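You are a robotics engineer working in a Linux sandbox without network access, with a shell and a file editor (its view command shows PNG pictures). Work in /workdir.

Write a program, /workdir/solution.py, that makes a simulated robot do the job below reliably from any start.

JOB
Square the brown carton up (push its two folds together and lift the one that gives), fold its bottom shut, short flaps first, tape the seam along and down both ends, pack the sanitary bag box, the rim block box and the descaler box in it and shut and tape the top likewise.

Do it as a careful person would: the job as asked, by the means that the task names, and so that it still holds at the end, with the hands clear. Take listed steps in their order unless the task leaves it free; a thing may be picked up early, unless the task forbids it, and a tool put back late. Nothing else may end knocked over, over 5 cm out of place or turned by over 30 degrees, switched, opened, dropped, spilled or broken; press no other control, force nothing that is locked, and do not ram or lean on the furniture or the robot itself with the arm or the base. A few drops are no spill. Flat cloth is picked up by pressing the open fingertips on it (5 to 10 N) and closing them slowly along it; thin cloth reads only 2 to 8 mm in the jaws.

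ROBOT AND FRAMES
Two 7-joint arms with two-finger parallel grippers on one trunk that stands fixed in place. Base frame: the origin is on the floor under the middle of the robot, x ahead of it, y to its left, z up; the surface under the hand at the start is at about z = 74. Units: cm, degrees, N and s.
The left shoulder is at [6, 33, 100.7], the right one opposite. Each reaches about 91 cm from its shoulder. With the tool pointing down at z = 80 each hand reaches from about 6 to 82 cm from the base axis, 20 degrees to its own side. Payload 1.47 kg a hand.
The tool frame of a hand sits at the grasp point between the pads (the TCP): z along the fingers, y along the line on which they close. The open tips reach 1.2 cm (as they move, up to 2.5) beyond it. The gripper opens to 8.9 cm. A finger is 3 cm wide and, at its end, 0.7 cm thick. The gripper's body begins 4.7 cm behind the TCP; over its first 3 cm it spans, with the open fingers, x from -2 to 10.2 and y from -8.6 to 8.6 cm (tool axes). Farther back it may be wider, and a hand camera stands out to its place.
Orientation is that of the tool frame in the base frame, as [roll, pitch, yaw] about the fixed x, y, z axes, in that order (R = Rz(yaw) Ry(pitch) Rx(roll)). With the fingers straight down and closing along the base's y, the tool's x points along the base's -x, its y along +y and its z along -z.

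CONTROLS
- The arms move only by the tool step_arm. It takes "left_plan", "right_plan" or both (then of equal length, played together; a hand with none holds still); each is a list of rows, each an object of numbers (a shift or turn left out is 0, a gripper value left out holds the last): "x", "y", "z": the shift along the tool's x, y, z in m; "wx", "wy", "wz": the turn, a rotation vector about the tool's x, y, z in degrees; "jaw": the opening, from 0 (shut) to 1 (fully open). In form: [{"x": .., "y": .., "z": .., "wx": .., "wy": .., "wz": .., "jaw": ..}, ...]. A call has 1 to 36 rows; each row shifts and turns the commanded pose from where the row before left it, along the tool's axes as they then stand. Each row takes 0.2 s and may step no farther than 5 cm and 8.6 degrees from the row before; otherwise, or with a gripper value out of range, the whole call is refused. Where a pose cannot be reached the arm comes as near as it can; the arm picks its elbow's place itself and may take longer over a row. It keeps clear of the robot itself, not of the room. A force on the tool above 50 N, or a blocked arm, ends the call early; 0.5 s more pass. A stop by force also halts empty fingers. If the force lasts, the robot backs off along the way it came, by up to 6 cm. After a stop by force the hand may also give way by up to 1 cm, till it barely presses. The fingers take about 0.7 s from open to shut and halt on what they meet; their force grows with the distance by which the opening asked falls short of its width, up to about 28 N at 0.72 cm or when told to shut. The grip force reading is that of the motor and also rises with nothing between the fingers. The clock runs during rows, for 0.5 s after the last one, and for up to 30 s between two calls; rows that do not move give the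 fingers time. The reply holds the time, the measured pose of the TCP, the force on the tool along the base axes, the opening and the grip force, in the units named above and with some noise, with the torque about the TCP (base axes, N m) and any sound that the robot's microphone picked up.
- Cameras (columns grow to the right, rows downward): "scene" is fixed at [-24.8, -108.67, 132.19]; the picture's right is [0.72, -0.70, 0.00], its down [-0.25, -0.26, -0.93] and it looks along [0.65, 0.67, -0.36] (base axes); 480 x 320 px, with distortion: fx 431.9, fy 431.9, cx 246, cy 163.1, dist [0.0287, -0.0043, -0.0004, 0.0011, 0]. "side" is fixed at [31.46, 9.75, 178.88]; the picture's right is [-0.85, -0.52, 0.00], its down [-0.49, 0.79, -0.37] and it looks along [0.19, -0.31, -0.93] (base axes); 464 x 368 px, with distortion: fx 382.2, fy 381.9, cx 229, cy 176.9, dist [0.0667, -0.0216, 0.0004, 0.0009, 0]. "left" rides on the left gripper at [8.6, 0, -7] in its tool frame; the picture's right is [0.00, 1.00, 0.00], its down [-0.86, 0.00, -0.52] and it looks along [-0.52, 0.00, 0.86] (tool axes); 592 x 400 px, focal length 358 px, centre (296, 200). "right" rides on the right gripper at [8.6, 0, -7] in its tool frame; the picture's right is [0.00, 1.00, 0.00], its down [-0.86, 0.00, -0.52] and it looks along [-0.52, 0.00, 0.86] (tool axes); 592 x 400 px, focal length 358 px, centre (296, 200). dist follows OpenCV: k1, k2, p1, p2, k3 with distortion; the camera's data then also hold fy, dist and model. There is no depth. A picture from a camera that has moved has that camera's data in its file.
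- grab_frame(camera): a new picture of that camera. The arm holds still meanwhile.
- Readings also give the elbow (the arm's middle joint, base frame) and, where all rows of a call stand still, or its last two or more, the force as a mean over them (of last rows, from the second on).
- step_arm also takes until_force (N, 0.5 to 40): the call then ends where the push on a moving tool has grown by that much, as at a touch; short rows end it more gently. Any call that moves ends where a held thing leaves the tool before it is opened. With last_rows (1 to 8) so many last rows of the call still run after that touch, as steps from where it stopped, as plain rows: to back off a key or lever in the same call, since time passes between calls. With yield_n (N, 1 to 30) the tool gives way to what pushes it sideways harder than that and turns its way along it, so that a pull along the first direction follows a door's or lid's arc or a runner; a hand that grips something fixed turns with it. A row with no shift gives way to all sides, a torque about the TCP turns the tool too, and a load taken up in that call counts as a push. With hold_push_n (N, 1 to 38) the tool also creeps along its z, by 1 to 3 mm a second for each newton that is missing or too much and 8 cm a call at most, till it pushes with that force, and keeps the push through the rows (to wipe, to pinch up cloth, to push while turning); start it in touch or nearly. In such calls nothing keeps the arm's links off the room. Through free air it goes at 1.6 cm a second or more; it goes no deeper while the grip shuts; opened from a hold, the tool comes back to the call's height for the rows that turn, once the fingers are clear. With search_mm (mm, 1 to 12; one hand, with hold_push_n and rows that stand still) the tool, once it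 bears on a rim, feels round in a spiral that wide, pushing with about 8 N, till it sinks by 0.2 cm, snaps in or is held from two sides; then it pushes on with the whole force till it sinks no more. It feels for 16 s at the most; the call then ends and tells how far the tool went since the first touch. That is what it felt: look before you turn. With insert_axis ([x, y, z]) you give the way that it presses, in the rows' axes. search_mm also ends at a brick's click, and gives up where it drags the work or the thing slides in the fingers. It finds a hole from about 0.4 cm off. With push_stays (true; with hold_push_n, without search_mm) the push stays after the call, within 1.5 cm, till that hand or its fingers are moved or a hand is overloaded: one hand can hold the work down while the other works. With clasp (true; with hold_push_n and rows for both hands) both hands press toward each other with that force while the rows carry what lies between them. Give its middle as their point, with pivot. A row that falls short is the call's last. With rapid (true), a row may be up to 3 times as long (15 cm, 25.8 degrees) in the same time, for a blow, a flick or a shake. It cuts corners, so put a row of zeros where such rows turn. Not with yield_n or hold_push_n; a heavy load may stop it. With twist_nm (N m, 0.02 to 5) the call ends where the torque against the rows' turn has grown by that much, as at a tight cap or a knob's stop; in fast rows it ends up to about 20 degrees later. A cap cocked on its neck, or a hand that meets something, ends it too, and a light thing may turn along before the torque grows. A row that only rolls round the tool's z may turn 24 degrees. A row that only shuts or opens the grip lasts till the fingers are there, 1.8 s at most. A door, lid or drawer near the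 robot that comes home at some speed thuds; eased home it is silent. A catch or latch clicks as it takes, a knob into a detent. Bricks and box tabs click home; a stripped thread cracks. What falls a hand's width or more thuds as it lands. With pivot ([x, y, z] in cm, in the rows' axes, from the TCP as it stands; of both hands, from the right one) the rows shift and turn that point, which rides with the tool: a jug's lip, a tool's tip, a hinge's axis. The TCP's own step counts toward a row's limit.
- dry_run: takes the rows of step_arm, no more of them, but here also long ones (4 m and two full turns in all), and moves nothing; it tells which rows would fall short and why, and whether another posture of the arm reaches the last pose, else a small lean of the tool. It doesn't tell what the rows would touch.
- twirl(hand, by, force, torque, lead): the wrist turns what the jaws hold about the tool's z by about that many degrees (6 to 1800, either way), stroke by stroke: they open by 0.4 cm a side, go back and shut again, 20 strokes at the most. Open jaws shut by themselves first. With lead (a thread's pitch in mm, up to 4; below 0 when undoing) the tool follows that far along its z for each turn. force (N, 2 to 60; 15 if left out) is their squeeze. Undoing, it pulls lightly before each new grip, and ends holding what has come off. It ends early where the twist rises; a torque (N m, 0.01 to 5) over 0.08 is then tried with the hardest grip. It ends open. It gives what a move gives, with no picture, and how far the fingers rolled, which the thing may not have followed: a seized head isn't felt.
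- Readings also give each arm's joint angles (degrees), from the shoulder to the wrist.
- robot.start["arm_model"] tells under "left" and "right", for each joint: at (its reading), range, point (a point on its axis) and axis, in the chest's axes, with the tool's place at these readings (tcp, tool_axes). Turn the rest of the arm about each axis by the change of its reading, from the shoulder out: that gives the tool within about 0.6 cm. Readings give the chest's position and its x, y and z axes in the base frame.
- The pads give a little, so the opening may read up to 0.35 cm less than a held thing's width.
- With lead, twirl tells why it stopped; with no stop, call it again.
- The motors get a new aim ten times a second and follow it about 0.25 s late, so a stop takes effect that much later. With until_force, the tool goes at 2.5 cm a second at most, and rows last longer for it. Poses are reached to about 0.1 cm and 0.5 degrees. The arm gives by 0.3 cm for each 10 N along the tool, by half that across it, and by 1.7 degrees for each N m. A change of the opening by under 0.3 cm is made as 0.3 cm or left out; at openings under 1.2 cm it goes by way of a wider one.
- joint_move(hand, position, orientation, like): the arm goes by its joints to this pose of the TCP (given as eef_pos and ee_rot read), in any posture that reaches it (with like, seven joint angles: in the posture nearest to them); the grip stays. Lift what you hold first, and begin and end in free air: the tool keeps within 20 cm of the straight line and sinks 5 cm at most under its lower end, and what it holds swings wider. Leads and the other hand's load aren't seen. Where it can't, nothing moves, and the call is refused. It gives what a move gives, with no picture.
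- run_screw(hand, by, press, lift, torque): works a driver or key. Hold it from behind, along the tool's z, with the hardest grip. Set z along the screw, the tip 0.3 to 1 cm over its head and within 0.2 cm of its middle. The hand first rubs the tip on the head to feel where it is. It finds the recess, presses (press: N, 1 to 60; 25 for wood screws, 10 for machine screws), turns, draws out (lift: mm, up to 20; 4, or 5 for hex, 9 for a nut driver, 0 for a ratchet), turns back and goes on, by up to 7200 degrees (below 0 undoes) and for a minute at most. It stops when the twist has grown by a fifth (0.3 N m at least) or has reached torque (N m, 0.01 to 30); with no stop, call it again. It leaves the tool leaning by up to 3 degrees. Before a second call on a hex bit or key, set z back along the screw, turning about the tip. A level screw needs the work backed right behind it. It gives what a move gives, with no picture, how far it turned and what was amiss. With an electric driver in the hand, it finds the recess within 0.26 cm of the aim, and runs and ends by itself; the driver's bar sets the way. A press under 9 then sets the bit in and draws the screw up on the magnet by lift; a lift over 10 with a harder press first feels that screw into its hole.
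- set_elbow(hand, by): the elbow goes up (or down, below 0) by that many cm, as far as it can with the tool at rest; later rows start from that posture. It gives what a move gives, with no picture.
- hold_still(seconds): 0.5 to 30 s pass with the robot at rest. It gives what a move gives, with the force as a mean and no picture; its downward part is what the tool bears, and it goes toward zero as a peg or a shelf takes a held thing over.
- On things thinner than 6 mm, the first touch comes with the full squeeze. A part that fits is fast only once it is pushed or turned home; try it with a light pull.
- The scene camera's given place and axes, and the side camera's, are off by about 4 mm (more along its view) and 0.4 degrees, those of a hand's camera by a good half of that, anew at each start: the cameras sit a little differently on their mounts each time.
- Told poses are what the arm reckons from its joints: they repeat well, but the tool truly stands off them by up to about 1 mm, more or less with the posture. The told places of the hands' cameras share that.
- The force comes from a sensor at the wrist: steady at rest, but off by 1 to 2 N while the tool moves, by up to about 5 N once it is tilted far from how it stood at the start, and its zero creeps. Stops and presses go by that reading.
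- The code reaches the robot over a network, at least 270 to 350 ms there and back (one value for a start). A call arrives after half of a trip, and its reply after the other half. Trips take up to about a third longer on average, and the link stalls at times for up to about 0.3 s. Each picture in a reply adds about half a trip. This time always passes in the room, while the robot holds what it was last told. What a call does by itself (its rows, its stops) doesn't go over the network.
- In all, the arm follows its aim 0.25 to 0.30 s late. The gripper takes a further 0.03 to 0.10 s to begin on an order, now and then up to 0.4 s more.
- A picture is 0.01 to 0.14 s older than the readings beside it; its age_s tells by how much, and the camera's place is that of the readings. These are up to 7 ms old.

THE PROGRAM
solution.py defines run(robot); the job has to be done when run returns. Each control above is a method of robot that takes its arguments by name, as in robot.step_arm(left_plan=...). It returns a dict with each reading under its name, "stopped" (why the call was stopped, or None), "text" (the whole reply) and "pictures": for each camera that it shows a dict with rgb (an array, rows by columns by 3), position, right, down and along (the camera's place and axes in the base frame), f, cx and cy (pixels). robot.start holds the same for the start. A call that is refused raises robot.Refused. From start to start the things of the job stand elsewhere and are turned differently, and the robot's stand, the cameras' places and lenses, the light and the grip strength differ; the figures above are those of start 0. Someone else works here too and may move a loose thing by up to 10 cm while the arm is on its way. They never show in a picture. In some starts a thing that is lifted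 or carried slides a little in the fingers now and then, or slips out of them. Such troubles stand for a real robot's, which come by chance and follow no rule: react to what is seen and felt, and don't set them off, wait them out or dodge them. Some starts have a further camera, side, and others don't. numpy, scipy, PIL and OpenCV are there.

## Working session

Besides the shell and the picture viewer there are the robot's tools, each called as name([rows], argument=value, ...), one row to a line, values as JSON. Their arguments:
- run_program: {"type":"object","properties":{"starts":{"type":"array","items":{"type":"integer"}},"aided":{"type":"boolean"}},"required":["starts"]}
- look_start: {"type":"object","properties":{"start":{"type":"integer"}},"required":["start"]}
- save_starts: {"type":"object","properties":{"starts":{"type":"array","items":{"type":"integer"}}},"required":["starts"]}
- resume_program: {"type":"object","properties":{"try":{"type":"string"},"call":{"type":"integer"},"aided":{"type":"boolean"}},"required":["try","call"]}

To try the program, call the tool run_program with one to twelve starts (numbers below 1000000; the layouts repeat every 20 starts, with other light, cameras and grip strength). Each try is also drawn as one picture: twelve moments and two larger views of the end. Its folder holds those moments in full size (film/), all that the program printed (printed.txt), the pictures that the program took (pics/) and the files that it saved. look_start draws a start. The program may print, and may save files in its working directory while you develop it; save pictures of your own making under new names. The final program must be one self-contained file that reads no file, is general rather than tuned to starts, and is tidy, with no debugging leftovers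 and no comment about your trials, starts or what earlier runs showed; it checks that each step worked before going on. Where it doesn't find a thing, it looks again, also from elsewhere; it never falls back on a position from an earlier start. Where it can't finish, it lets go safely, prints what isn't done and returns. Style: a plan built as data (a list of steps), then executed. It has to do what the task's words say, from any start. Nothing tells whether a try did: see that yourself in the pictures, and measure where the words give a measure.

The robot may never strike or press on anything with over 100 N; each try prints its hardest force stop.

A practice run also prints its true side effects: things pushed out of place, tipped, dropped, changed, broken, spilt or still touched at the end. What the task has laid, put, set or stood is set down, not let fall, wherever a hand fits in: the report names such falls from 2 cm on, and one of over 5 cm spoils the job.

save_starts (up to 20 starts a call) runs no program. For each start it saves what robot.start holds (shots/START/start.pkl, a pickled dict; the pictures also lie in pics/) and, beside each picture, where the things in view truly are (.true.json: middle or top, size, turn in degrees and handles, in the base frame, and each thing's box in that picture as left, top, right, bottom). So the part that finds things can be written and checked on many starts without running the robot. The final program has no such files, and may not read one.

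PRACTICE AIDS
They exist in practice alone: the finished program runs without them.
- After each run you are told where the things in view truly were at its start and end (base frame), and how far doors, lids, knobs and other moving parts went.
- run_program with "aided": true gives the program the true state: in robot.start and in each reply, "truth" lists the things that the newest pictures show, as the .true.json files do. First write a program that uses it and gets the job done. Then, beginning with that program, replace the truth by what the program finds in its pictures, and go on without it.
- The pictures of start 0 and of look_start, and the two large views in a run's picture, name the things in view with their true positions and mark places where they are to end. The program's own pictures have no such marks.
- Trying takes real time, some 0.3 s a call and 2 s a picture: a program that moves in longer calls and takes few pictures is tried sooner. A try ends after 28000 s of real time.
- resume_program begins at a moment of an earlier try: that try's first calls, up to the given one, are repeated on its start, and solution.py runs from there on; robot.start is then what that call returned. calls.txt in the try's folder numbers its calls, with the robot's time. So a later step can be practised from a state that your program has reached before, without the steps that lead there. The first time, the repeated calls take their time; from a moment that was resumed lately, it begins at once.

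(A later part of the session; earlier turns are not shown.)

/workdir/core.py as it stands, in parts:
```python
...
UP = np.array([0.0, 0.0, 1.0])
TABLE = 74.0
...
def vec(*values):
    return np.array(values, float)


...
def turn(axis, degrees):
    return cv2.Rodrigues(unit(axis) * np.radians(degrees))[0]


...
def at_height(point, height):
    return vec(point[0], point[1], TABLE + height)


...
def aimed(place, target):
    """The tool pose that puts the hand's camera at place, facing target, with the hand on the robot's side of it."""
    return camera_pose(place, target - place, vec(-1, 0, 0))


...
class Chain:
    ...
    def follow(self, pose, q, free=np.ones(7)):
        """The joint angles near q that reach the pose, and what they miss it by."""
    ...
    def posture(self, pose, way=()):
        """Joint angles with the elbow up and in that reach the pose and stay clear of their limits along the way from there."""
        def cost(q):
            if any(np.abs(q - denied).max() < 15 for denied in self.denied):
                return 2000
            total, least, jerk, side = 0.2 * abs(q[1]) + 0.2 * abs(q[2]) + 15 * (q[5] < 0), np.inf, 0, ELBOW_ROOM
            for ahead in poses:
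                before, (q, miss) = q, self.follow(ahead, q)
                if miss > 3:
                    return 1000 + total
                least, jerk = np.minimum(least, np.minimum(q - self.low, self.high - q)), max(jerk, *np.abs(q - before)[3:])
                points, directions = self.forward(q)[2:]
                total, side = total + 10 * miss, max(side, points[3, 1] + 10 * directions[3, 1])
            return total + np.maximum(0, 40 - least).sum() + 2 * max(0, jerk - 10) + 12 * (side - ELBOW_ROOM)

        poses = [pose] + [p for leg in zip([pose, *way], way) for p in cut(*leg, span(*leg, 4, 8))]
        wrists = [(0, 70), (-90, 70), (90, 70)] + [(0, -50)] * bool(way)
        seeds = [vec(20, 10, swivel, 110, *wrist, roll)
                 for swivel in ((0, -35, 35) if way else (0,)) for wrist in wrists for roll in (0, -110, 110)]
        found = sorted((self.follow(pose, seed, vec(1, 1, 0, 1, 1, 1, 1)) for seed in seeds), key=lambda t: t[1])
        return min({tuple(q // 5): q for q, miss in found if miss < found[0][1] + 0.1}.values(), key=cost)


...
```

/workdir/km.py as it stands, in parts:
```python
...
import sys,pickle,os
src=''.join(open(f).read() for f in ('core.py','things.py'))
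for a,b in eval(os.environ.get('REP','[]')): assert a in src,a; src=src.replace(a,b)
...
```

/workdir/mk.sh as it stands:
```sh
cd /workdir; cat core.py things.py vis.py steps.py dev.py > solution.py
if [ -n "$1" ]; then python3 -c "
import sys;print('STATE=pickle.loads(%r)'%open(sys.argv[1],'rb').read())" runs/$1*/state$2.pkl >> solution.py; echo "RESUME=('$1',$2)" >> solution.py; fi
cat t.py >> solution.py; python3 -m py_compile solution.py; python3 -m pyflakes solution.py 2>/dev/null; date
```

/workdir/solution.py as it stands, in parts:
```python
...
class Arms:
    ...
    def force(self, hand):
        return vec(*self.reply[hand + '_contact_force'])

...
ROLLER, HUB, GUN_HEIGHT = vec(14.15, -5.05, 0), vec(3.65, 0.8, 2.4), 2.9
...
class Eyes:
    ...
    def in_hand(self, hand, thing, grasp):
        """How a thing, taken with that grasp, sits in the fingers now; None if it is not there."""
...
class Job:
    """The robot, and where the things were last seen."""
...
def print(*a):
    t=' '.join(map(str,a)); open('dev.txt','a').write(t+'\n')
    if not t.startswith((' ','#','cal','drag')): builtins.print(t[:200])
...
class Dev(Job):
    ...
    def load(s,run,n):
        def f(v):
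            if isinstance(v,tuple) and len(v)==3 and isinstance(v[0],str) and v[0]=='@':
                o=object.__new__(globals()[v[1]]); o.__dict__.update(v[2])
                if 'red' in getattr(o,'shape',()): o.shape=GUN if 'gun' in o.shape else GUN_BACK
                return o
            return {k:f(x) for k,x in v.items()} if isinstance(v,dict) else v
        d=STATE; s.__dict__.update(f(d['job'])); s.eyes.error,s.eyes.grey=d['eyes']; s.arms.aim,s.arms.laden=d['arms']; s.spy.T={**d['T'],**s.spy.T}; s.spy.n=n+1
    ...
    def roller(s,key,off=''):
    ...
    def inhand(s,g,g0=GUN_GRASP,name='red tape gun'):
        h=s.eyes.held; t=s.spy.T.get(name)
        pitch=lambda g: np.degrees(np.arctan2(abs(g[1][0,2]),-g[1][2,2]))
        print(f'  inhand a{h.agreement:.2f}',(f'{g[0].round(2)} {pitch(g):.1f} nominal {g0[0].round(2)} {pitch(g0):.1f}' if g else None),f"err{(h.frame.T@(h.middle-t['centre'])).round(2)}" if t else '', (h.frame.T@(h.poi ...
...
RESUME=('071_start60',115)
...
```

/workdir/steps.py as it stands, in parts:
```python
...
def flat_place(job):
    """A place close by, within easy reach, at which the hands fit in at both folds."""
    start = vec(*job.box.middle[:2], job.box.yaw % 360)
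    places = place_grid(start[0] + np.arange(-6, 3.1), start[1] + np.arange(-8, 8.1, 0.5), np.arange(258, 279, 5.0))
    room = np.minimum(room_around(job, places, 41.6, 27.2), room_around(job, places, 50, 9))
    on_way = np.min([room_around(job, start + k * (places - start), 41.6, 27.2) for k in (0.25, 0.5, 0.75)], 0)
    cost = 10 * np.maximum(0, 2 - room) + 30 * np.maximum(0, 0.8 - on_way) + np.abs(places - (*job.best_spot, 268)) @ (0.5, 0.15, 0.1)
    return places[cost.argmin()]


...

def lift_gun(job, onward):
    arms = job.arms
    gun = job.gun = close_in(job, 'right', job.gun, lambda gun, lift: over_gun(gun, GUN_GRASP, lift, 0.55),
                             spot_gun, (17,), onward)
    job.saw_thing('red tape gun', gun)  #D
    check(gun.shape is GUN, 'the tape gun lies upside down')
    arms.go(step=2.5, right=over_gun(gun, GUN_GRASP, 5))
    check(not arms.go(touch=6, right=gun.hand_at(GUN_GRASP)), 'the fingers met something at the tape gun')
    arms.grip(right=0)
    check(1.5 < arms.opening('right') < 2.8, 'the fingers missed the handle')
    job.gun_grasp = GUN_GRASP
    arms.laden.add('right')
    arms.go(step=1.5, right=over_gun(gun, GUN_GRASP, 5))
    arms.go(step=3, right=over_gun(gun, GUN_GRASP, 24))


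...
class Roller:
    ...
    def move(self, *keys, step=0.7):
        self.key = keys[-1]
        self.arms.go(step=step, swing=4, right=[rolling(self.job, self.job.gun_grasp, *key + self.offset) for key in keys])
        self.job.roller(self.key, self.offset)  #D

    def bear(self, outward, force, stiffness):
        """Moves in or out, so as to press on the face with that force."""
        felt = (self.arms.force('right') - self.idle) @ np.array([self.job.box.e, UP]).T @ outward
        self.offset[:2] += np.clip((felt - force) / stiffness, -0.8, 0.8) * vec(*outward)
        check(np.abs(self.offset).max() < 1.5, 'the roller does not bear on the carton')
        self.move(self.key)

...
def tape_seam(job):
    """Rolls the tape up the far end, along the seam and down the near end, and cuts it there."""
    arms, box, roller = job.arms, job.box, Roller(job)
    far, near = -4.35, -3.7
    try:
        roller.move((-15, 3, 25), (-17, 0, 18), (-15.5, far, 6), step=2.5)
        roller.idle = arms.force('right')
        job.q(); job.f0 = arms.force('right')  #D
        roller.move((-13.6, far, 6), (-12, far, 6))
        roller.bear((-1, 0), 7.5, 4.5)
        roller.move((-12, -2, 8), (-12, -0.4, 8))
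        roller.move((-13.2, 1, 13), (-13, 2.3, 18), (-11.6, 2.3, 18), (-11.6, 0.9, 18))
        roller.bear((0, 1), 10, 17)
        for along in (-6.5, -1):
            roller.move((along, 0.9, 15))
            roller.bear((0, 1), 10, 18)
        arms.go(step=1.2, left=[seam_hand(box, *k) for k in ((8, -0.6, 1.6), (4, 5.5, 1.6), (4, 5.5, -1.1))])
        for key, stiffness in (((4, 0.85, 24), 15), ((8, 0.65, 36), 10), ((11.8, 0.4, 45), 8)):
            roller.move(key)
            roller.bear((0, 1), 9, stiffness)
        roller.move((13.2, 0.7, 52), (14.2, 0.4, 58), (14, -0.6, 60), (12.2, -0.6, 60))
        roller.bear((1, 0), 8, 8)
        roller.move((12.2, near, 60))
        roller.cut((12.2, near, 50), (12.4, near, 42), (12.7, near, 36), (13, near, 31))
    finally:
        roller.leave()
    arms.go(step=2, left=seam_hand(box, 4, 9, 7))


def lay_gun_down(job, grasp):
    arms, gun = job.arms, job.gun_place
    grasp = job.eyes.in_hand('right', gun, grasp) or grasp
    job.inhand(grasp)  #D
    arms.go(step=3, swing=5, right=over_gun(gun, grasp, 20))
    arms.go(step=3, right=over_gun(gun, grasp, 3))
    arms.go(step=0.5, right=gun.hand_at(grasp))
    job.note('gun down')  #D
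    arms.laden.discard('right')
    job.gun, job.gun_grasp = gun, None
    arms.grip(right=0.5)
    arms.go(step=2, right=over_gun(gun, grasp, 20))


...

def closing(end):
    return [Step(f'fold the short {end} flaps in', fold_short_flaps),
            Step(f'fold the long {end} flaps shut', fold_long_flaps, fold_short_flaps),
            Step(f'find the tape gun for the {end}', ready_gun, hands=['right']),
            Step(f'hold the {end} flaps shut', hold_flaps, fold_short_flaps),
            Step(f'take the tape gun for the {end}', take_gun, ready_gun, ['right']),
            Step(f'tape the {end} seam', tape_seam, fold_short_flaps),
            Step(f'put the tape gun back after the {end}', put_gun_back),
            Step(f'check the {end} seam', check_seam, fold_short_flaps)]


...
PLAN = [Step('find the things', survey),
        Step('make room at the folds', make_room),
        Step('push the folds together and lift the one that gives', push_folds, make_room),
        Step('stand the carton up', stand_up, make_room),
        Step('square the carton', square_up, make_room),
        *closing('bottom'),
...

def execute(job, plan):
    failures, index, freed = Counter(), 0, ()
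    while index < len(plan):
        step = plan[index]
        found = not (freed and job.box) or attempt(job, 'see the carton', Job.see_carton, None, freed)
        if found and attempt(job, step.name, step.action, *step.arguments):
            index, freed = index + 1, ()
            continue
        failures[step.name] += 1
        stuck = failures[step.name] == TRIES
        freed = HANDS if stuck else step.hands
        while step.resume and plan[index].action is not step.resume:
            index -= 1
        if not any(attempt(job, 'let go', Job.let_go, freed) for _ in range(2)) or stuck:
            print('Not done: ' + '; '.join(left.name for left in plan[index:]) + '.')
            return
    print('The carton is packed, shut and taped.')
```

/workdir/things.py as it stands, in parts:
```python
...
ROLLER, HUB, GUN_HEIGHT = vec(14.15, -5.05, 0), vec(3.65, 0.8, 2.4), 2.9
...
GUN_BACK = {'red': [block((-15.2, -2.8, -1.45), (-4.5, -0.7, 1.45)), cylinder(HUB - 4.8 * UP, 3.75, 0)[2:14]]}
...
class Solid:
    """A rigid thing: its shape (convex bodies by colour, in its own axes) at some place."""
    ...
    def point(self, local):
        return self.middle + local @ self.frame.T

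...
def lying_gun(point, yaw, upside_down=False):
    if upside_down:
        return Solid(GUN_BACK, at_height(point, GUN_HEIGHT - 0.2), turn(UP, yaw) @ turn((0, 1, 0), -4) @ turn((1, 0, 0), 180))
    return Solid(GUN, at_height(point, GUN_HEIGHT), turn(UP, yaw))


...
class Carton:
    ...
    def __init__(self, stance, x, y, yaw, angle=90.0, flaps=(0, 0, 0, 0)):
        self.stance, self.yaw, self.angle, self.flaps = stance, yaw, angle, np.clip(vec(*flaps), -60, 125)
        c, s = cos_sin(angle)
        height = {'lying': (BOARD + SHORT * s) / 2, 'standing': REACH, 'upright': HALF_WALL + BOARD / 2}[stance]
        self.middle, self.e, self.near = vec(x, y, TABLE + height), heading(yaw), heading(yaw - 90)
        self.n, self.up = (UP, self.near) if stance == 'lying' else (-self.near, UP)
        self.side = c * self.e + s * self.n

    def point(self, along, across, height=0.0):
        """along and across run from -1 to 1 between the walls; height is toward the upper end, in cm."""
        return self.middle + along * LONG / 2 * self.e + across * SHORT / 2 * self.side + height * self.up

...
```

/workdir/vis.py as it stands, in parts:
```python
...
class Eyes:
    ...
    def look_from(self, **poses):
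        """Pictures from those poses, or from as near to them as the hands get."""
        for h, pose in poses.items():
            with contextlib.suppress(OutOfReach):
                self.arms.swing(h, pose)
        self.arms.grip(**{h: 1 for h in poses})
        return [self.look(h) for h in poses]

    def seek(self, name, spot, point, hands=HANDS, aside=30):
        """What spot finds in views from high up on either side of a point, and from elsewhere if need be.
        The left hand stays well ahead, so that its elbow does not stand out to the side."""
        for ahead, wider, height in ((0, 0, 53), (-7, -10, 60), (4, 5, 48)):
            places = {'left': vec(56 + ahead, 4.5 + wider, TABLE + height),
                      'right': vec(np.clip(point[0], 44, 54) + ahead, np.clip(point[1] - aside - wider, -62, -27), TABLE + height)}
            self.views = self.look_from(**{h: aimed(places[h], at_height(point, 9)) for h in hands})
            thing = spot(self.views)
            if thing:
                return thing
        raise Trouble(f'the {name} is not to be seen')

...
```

```bash
cd /workdir; cat runs/073_start60/dev.txt | cut -c1-190; ls runs/073_start60/pics | tr '\n' ' '; python3 - <<'EOF'
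import cv2,glob,numpy as np
S=sorted(glob.glob('runs/073_start60/pics/*side.png'))[-8:]; R=sorted(glob.glob('runs/073_start60/pics/*right.png'))[-8:]
a=[cv2.resize(cv2.imread(f)[90:290,120:360],(480,400),interpolation=cv2.INTER_CUBIC) for f in (S[3],S[4],S[6])]
b=[cv2.resize(cv2.imread(f),(480,324)) for f in (R[3],R[4],R[6])]
cv2.imwrite('v/a.png',np.vstack([np.hstack(a),np.hstack(b)]))
EOF
```

```text
   (-15.5, -4.35, 6) [0. 0.] at [-15.7  -0.3  -4.5] F [ 1.6  1.5 -1.7] Ty 0.44 L 13.0 box[ 0.1 -0. ] -1 gun2 [-0.2  0.4 -1.2] [-0.2  0.1 -1.1] 
   q [  67   24    0  106 -108   36  128] [ -3  38  29  57  22 109  58]
   (-12, -4.35, 6) [0. 0.] at [-13.1  -0.2  -4.4] F [-5.3  0.6  0. ] Ty 0.37 L 13.5 box[0.1 0.1] -0 gun2 [-0.2  0.5 -1.1] [-0.1  0.1 -1.2] 
   (-12, -4.35, 6) [0.5 0. ] at [-12.8  -0.2  -4.3] F [-6.4  1.  -0.2] Ty 0.32 L 12.8 box[0.3 0.2] 0 gun2 [-0.2  0.5 -1.1] [-0.1  0.1 -1.2] 
   (-12, -0.4, 8) [0.5 0. ] at [-12.6  -0.2  -0.3] F [-6.1 -0.1 -0.4] Ty 0.49 L 13.0 box[0.4 0.3] 1 gun2 [-0.3  0.4 -1.2] [-0.2  0.1 -1.1] rip, rip
   (-11.6, 0.9, 18) [0.5 0. ] at [-12.3  -0.3   1.3] F [-6.7  0.   3.7] Ty 0.42 L 13.1 box[0.3 0.3] 1 gun2 [-0.5  0.4 -1.1] [-0.3  0.1 -1.1] rip
   (-11.6, 0.9, 18) [ 0.5 -0.4] at [-12.4  -0.2   0.8] F [-7.4  0.2  1. ] Ty 0.42 L 12.9 box[0.4 0.3] 1 gun2 [-0.5  0.4 -1.1] [-0.3  0.1 -1.1] 
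   (-6.5, 0.9, 15) [ 0.5 -0.4] at [-8.1  0.1  0.9] F [-11.5   1.4   0.7] Ty 0.23 L 13.7 box[1.  0.5] 1 gun1 [-1.4  0.3 -0.5] [ 0.1  0.2 -1.5] 
   (-6.5, 0.9, 15) [ 0.5 -0.9] at [-8.   0.   0.4] F [-11.    0.6   0.8] Ty 0.29 L 13.1 box[0.9 0.4] 1 gun1 [-1.5  0.3 -0.5] [ 0.1  0.2 -1.6] 
144_right.json 144_right.png 148_side.json 148_side.png 149_right.json 149_right.png 151_side.json 151_side.png 152_right.json 152_right.png 154_side.json 154_side.png 155_right.json 155_right.png 157_side.json 157_side.png 158_right.json 158_right.png 160_side.json 160_side.png 161_right.json 161_right.png 163_side.json 163_side.png 164_right.json 164_right.png 167_side.json 167_side.png 168_right.json 168_right.png 170_side.json 170_side.png 171_right.json 171_right.png 
```

View /workdir/v/a.png

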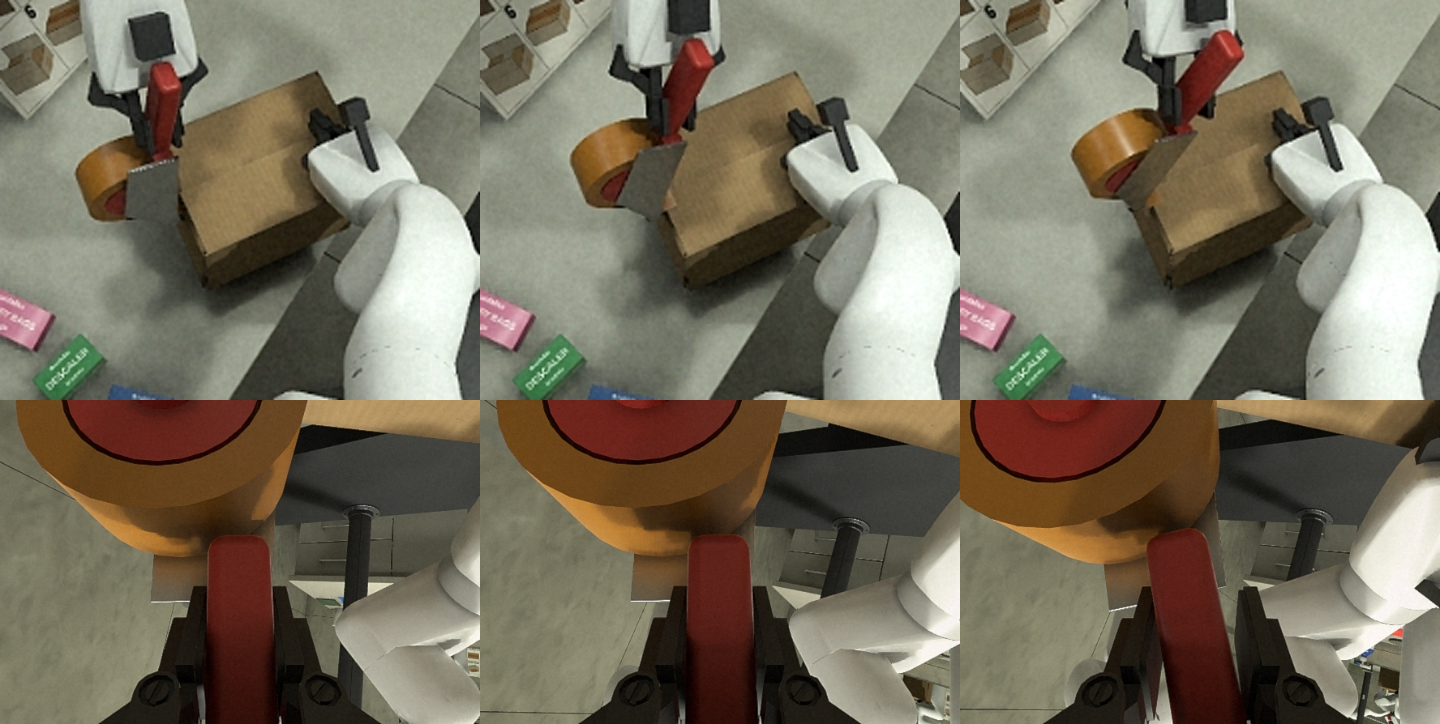

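```bash
cd /workdir; python3 - <<'EOF'
s=open('steps.py').read()
s=s.replace('''    def bear(self, outward, force, stiffness):''','''    def watch(self):
        """Looks whether the tape gun has slid in the fingers, and allows for that."""
        job, before = self.job, self.job.gun_grasp
        now = job.eyes.in_hand('right', job.gun, before) or before
        job.inhand(now); print('  slid', ((ROLLER - now[0]) @ now[1] - (ROLLER - before[0]) @ before[1]).round(2))  #D
        if np.linalg.norm((ROLLER - now[0]) @ now[1] - (ROLLER - before[0]) @ before[1]) > 0.6:
            job.gun_grasp = now
            self.move(self.key)

    def bear(self, outward, force, stiffness):''')
s=s.replace('''        roller.idle = arms.force('right')
''','''        roller.watch()
        roller.idle = arms.force('right')
''')
s=s.replace('''        roller.move((-12, -2, 8), (-12, -0.4, 8))
''','''        roller.move((-12, -2, 8), (-12, -0.4, 8))
        roller.watch()
''')
open('steps.py','w').write(s)
EOF
cat > t.py <<'EOF'
def run(robot):
    job=Dev(robot); job.load(*RESUME); execute(job,PLAN[10:13])
EOF
sh mk.sh 071_start60 115; python3 -c "
import solution as s; print([p.name for p in s.PLAN[10:13]])"
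```

```text
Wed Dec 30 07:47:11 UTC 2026
['tape the bottom seam', 'put the tape gun back after the bottom', 'check the bottom seam']
```

resume_program(try="071_start60", call=115, aided=true)

```text
start 60: the program ran to its end; ended at 366 s after 46 calls; force stops 0; side effects: none; picture: runs/074_start60/film.png
truly, at the start (base frame, cm): brown carton middle [48.3, -17.5, 74.2], turned -81.0 degrees; sanitary bag box middle [64.4, 13.7, 75.4], turned -170.0 degrees; brown carton inside top [43.9, -18.2, 82.8], turned -81.0 degrees; rim block box middle [39.8, 13.3, 76.0], turned -159.0 degrees; descaler box middle [51.5, 14.5, 76.3], turned -100.0 degrees; brown carton front bottom flap middle [39.0, -19.0, 74.2], turned to 0.0 degrees (shut 90.0, open 0.0); brown carton left bottom flap middle [38.8, -15.5, 74.9], turned to 0.0 degrees (shut 90.0, open 0.0); brown carton back bottom flap middle [41.7, -35.8, 75.2], turned to 0.0 degrees (shut 90.0, open 0.0); brown carton left wall middle [47.7, -14.0, 74.9], turned to 2.0 degrees (shut 90.0, open 0.0); brown carton back wall middle [51.0, -34.3, 75.2], turned to 178.0 degrees (shut 90.0, open 0.0); brown carton right bottom flap middle [42.7, -39.2, 74.5], turned to -0.0 degrees (shut 90.0, open 0.0); brown carton left top flap middle [56.6, -12.6, 74.9], turned to 0.0 degrees (shut 90.0, open 0.0); brown carton right wall middle [51.6, -37.7, 74.5], turned to 2.0 degrees (shut 90.0, open 0.0); brown carton front top flap middle [57.5, -16.0, 74.2], turned to 0.0 degrees (shut 90.0, open 0.0); brown carton back top flap middle [60.3, -32.7, 75.2], turned to 0.0 degrees (shut 90.0, open 0.0)
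truly, at the end (base frame, cm): brown carton middle [36.1, -15.4, 87.6], turned -121.0 degrees; sanitary bag box middle [64.4, 13.7, 75.4], turned -170.0 degrees; brown carton inside top [43.5, -19.9, 92.1], turned -121.0 degrees; rim block box middle [39.8, 13.3, 76.0], turned -159.0 degrees; descaler box middle [51.5, 14.5, 76.3], turned -100.0 degrees; brown carton left bottom flap middle [47.4, -13.3, 92.3], turned to 90.0 degrees (shut 90.0, open 0.0); brown carton right bottom flap middle [39.4, -26.9, 92.3], turned to 90.0 degrees (shut 90.0, open 0.0); brown carton left wall middle [49.7, -9.6, 87.6], turned to 88.5 degrees (shut 90.0, open 0.0); brown carton front bottom flap middle [39.8, -17.6, 92.7], turned to 90.3 degrees (shut 90.0, open 0.0); brown carton right wall middle [37.1, -30.5, 87.6], turned to 88.5 degrees (shut 90.0, open 0.0); brown carton back bottom flap middle [47.0, -22.5, 92.7], turned to 90.2 degrees (shut 90.0, open 0.0); brown carton back wall middle [50.7, -24.7, 87.6], turned to 91.5 degrees (shut 90.0, open 0.0); brown carton left top flap middle [49.7, -9.6, 78.7], turned to -0.2 degrees (shut 90.0, open 0.0); brown carton right top flap middle [37.1, -30.5, 78.7], turned to 0.3 degrees (shut 90.0, open 0.0)
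truly, parts that move: brown carton front bottom flap turns from 90 (shut) to 0 (open) degrees: 0 at the start, 0 to 90.3 on the way, 90.3 at the end; brown carton left bottom flap turns from 90 (shut) to 0 (open) degrees: 0 at the start, 0 to 90 on the way, 90 at the end; brown carton back bottom flap turns from 90 (shut) to 0 (open) degrees: 0 at the start, 0 to 90.3 on the way, 90.2 at the end; brown carton left wall turns from 90 (shut) to 0 (open) degrees: 2 at the start, 2 to 88.5 on the way, 88.5 at the end; brown carton back wall turns from 90 (shut) to 0 (open) degrees: 178 at the start, 91.5 to 178 on the way, 91.5 at the end; brown carton right bottom flap turns from 90 (shut) to 0 (open) degrees: -0 at the start, -0 to 90 on the way, 90 at the end; brown carton left top flap turns from 90 (shut) to 0 (open) degrees: 0 at the start, -0.2 to 0 on the way, -0.2 at the end; brown carton right wall turns from 90 (shut) to 0 (open) degrees: 2 at the start, 2 to 88.5 on the way, 88.5 at the end
The carton is packed, shut and taped.
```

```bash
cd /workdir; cat runs/074_start60/dev.txt | cut -c1-190
```

```text
## tape the bottom seam call 116 t=282
   (-15.5, -4.35, 6) [0. 0.] at [-15.6  -0.3  -4.5] F [ 1.3  1.7 -1.7] Ty 0.45 L 13.6 box[ 0.1 -0. ] -1 gun0 [0.  0.4 0. ] [-0.   0.4  0.1] 
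  inhand a0.99 [-5.3 -1.8 -0.1] 47.4 nominal [-5.2 -1.8  0.3] 44.0 err[-0.   0.1  0.3] [0.1 0.1 0.3]
  slid [-0.1 -0.   0.2]
   q [  67   24    0  106 -108   36  128] [ -3  38  29  58  22 109  58]
   (-12, -4.35, 6) [0. 0.] at [-13.   -0.1  -4.3] F [-5.3  0.6 -0.1] Ty 0.45 L 13.2 box[0.2 0.2] 0 gun1 [-0.   0.4  0.1] [ 0.1  0.3 -0. ] rip
   (-12, -4.35, 6) [0.5 0. ] at [-12.9  -0.1  -4.3] F [-7.5  0.4  0.5] Ty 0.36 L 13.1 box[0.3 0.2] 0 gun0 [-0.1  0.3 -0. ] [0.1 0.3 0.1] 
   (-12, -0.4, 8) [0.5 0. ] at [-12.6  -0.2  -0.3] F [-6.3 -0.2 -0.7] Ty 0.47 L 13.4 box[0.5 0.2] 0 gun0 [-0.1  0.4 -0. ] [0.1 0.4 0. ] rip
  inhand a0.98 [-5.2 -1.8 -0.3] 47.9 nominal [-5.2 -1.8  0.3] 44.0 err[-0.1  0.1  0.5] [-0.   0.3  0.7]
  slid [-0.1  0.   0. ]
   (-11.6, 0.9, 18) [0.5 0. ] at [-11.3  -0.1   1.4] F [ 0.1  0.3 10.4] Ty 0.34 L 12.9 box[0.2 0.2] 0 gun-0 [-0.1  0.3  0. ] [-0.   0.3 -0. ] rip
   (-11.6, 0.9, 18) [0.5 0. ] at [-11.3  -0.1   1.4] F [-0.   0.4 10.6] Ty 0.35 L 13.1 box[0.2 0.2] 0 gun-0 [-0.1  0.3  0. ] [-0.   0.3 -0. ] 
   (-6.5, 0.9, 15) [0.5 0. ] at [-6.6 -0.2  1.4] F [-1.5  0.6 10.5] Ty 0.43 L 13.0 box[0.2 0.2] 0 gun-1 [-0.   0.3 -0. ] [0.  0.4 0. ] rip
   (-6.5, 0.9, 15) [0.5 0.1] at [-6.6 -0.2  1.4] F [-1.5  0.5 10.5] Ty 0.42 L 12.9 box[0.2 0.2] 0 gun-1 [-0.   0.3 -0. ] [0.  0.4 0. ] 
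   (-1, 0.9, 15) [0.5 0.1] at [-1.1 -0.2  1.4] F [-1.3  0.   9.4] Ty 0.39 L 13.0 box[0.2 0.2] 0 gun0 [-0.   0.4 -0. ] [0.1 0.3 0. ] rip, rip
   (-1, 0.9, 15) [0.5 0. ] at [-1.  -0.3  1.4] F [-1.4  0.2  9.1] Ty 0.4 L 13.0 box[0.2 0.2] 0 gun-0 [ 0.   0.4 -0. ] [0.  0.3 0. ] 
   (4, 0.85, 24) [0.5 0. ] at [ 3.9 -0.2  1.3] F [-1.4 -0.5  8.6] Ty 0.43 L 15.4 box[0.2 0. ] 0 gun-1 [-0.1  0.3  0. ] [0.  0.4 0.1] rip
   (4, 0.85, 24) [ 0.5 -0. ] at [ 3.9 -0.2  1.4] F [-1.1  0.3  9.9] Ty 0.37 L 14.8 box[0.2 0. ] 0 gun-1 [-0.   0.3  0. ] [0.1 0.4 0.1] 
   (8, 0.65, 36) [ 0.5 -0. ] at [ 7.9 -0.3  1.3] F [-1.  -0.8 10.1] Ty 0.38 L 14.9 box[0.2 0. ] 0 gun-1 [-0.1  0.3  0.1] [ 0.1  0.4 -0. ] rip, rip
   (8, 0.65, 36) [0.5 0.1] at [ 7.9 -0.3  1.3] F [-1.3 -0.5  8. ] Ty 0.36 L 14.9 box[0.2 0. ] 0 gun-0 [-0.   0.3  0.1] [0.1 0.3 0. ] 
   (11.8, 0.4, 45) [0.5 0.1] at [11.7 -0.2  1.2] F [-1.2 -0.3  8.2] Ty 0.43 L 14.5 box[0.2 0. ] 0 gun-0 [-0.   0.3  0. ] [ 0.1  0.3 -0.1] rip, rip
   (11.8, 0.4, 45) [0.5 0. ] at [11.7 -0.2  1.2] F [-0.8 -0.3  9.5] Ty 0.37 L 14.8 box[0.2 0. ] 0 gun-0 [-0.1  0.3  0. ] [ 0.1  0.3 -0.1] 
   (12.2, -0.6, 60) [0.5 0. ] at [13.5 -0.3 -1.1] F [ 8.2 -0.5  0.8] Ty 0.43 L 15.1 box[ 0.2 -0. ] 0 gun0 [-0.   0.4 -0.2] [-0.1  0.3  0.1] rip
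   (12.2, -0.6, 60) [0.5 0. ] at [13.5 -0.3 -1.1] F [ 7.9 -0.4  0.6] Ty 0.45 L 15.1 box[ 0.2 -0. ] 0 gun0 [-0.   0.4 -0.2] [-0.1  0.3  0.1] 
   (12.2, -3.7, 60) [0.5 0. ] at [13.5 -0.2 -4.2] F [ 7.8 -0.4  0.7] Ty 0.36 L 15.1 box[0.2 0. ] 0 gun0 [-0.1  0.3 -0.2] [-0.1  0.3  0.2] rip
   (12.2, -3.7, 50) [0.5 0. ] at [13.4 -0.2 -4.1] F [ 5.4 -1.1 -0.4] Ty 0.36 L 14.9 box[0.2 0. ] 0 gun0 [-0.   0.3 -0.2] [-0.1  0.2  0.1] 
   (12.4, -3.7, 42) [0.5 0. ] at [13.5 -0.2 -4. ] F [ 4.5 -0.2 -0.3] Ty 0.37 L 15.1 box[0.2 0. ] 0 gun-0 [ 0.   0.4 -0.1] [-0.1  0.3  0.2] snap
   (np.float64(16.420184269988507), 3.5, 42.0) [0. 0.] at [16.3 -0.1  3.6] F [-0.5 -0.5 -0.5] Ty 0.34 L 15.1 box[0.2 0. ] 0 gun1 [ 0.   0.4 -0.1] [-0.1  0.2  0.1] 
## put the tape gun back after the bottom call 142 t=334
  inhand a0.97 [-5.4 -1.8  0.3] 44.3 nominal [-5.2 -1.8  0.3] 44.0 err[0.1 0.2 0.2] [ 0.2  0.1 -0.3]
  gun down 344 L[-1  0 -2] R[ 3 -1 -2] w0.0,2.2 C[ 43.4 -20.1  87.6] e238 az-1.0 th88 b:90,90,90,90 t:1,0,1,0 
  red tape [ 55.5 -52.6  76.9] -8 a0.94 err[0.  0.1 0. ] 0.8
## check the bottom seam call 151 t=351
  saw9 standing a0.97 err[-0.2 -0. ] 0.1 th88 [89 80 86 88] | C[ 43.4 -20.1  87.6] e238 az-1.0 th88 b:90,90,90,90 t:1,0,1,0
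  tape [0.68, 0.67, 0.66, 0.66, 0.65, 0.67, 0.2, 0.54]
The carton is packed, shut and taped.
```

```bash
cd /workdir; for f in core things vis steps dev; do cp $f.py old/${f}_ctx11.py; done
cat > fin.sh <<'EOF'
cd /workdir; python3 - <<'PY'
src=''.join(open(f+'.py').read() for f in ('core','things','vis','steps'))
src='\n'.join(l for l in src.split('\n') if not l.endswith('#D')).rstrip('\n')
open('solution.py','w').write(src+'\n\n\ndef run(robot):\n    execute(Job(robot), PLAN)\n')
PY
python3 -m py_compile solution.py; python3 -m pyflakes solution.py; grep -n "print(\|#D\|open(" solution.py; awk 'length>125{print FILENAME": "FNR": "length}' solution.py; wc solution.py; md5sum solution.py; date
EOF
sh fin.sh; python3 -m pycodestyle --max-line-length=130 solution.py | head; grep -n "^ *#" solution.py; python3 - <<'EOF'
import ast,re
s=open('/workdir/solution.py').read(); t=ast.parse(s)
names=[n.name for n in ast.walk(t) if isinstance(n,(ast.FunctionDef,ast.ClassDef))]+[x.id for n in t.body if isinstance(n,ast.Assign) for y in n.targets for x in ast.walk(y) if isinstance(x,ast.Name)]
print('unused',[n for n in set(names) if len(re.findall(r'\b'+n+r'\b',s))<2])
print('nodoc',[n.name for n in t.body if isinstance(n,(ast.FunctionDef,ast.ClassDef)) and not ast.get_docstring(n) and n.end_lineno-n.lineno>6])
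EOF
```

```text
1453:        print(f'Could not {what}: {trouble}.')
1472:            print('Not done: ' + '; '.join(left.name for left in plan[index:]) + '.')
1474:    print('The carton is packed, shut and taped.')
solution.py: 192: 128
solution.py: 391: 126
solution.py: 661: 131
solution.py: 822: 134
 1478  9130 71166 solution.py
e37d66dbf12129b4b194e8fa7b956b23  solution.py
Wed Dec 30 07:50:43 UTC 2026
16:# The carton, between the middles of its boards (cm).
22:# The carton's place, and the heading of its seam, at which both arms reach all of it.
25:# How far to the left the elbow may stand out, where a wall may be.
28:# Each box's colour and size, and where along the seam it is set down in the carton and then pushed to.
42:# ---------------------------------------------------------------- geometry
156:# ---------------------------------------------------------------- the arms
328:# ---------------------------------------------------------------- the things
342:# The tape gun's axes run from its handle to its roller, to its left, and up as it lies.
346:# Upside down, its plate hides all but these parts.
448:# ---------------------------------------------------------------- seeing
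450:# Each colour's range of hue, and the tint from which on it counts where it is pale and where it is deep.
454:# The fingers, the gripper with its camera, and the wrist, in the tool's axes.
705:# ---------------------------------------------------------------- the job
714:        # While the hands have something: the grasp of the tape gun, the pose at which a small box was taken,
715:        # and how far apart hands that clasp the carton are free of it.
801:# ---------------------------------------------------------------- squaring up
896:    # The nearer the carton lies to the right shoulder, the farther left it is taken, to keep the hand's camera clear.
948:# ---------------------------------------------------------------- shutting and taping
1255:# ---------------------------------------------------------------- turning over and packing
1412:# ---------------------------------------------------------------- the plan
1414:# After a step has failed, its hands let go, and the work is taken up again at the earlier action
1415:# that it names, from the state that is then seen.
unused []
nodoc ['lift_gun', 'lay_gun_down', 'closing', 'execute']
python3.13: No module named pyflakes
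python3.13: No module named pycodestyle
```

```bash
cd /workdir; python3 - <<'EOF'
def rep(f,a,b):
    s=open(f).read(); assert s.count(a)==1,(f,a,s.count(a)); open(f,'w').write(s.replace(a,b))
rep('core.py','"""Joint angles with the elbow up and in that reach the pose and stay clear of their limits along the way from there."""','"""Joint angles, with the elbow up and in, that reach the pose and stay off their limits along the way."""')
rep('things.py',"""        self.stance, self.yaw, self.angle, self.flaps = stance, yaw, angle, np.clip(vec(*flaps), -60, 125)""","""        self.stance, self.yaw, self.angle = stance, yaw, angle
        self.flaps = np.clip(vec(*flaps), -60, 125)""")
rep('things.py',"""        return Solid(GUN_BACK, at_height(point, GUN_HEIGHT - 0.2), turn(UP, yaw) @ turn((0, 1, 0), -4) @ turn((1, 0, 0), 180))""","""        frame = turn(UP, yaw) @ turn((0, 1, 0), -4) @ turn((1, 0, 0), 180)
        return Solid(GUN_BACK, at_height(point, GUN_HEIGHT - 0.2), frame)""")
rep('vis.py',"""            places = {'left': vec(56 + ahead, 4.5 + wider, TABLE + height),
                      'right': vec(np.clip(point[0], 44, 54) + ahead, np.clip(point[1] - aside - wider, -62, -27), TABLE + height)}
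            self.views = self.look_from(**{h: aimed(places[h], at_height(point, 9)) for h in hands})""","""            places = {'left': (56 + ahead, 4.5 + wider),
                      'right': (np.clip(point[0], 44, 54) + ahead, np.clip(point[1] - aside - wider, -62, -27))}
            self.views = self.look_from(**{h: aimed(at_height(places[h], height), at_height(point, 9)) for h in hands})""")
rep('steps.py',"""    cost = 10 * np.maximum(0, 2 - room) + 30 * np.maximum(0, 0.8 - on_way) + np.abs(places - (*job.best_spot, 268)) @ (0.5, 0.15, 0.1)
    return places[cost.argmin()]""","""    cost = 10 * np.maximum(0, 2 - room) + 30 * np.maximum(0, 0.8 - on_way)
    return places[np.argmin(cost + np.abs(places - (*job.best_spot, 268)) @ (0.5, 0.15, 0.1))]""")
rep('steps.py',"def lift_gun(job, onward):\n",'def lift_gun(job, onward):\n    """Lifts the tape gun by its handle, in a posture that suits the poses that are to follow."""\n')
rep('steps.py',"def lay_gun_down(job, grasp):\n",'def lay_gun_down(job, grasp):\n    """Lays the tape gun in its place, allowing for how it sits in the hand now."""\n')
rep('steps.py',"def closing(end):\n",'def closing(end):\n    """The steps that shut and tape the end of the carton that is up."""\n')
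rep('steps.py',"def execute(job, plan):\n",'def execute(job, plan):\n    """Works through the plan, and gives up, with the hands free, when a step has failed too often."""\n')
EOF
sed -i 's/python3 -m pyflakes solution.py; //' fin.sh; sh fin.sh; python3 - <<'EOF'
import ast,builtins
s=open('/workdir/solution.py').read(); t=ast.parse(s)
for f in ast.walk(t):
    if isinstance(f,ast.FunctionDef):
        st={n.id for n in ast.walk(f) if isinstance(n,ast.Name) and isinstance(n.ctx,ast.Store)}|{a.arg for a in f.args.args}
        ld={n.id for n in ast.walk(f) if isinstance(n,ast.Name) and isinstance(n.ctx,ast.Load)}
        u=st-ld-{'_','self'}
        if u: print(f.name,u)
import re
attrs={n.attr for n in ast.walk(t) if isinstance(n,ast.Attribute) and isinstance(n.ctx,ast.Store)}-{n.attr for n in ast.walk(t) if isinstance(n,ast.Attribute) and isinstance(n.ctx,ast.Load)}
print(attrs)
EOF
```

```text
1458:        print(f'Could not {what}: {trouble}.')
1478:            print('Not done: ' + '; '.join(left.name for left in plan[index:]) + '.')
1480:    print('The carton is packed, shut and taped.')
 1484  9192 71523 solution.py
3dc86ff9025111d076f36acddcf2af3f  solution.py
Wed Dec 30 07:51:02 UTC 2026
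set()
```

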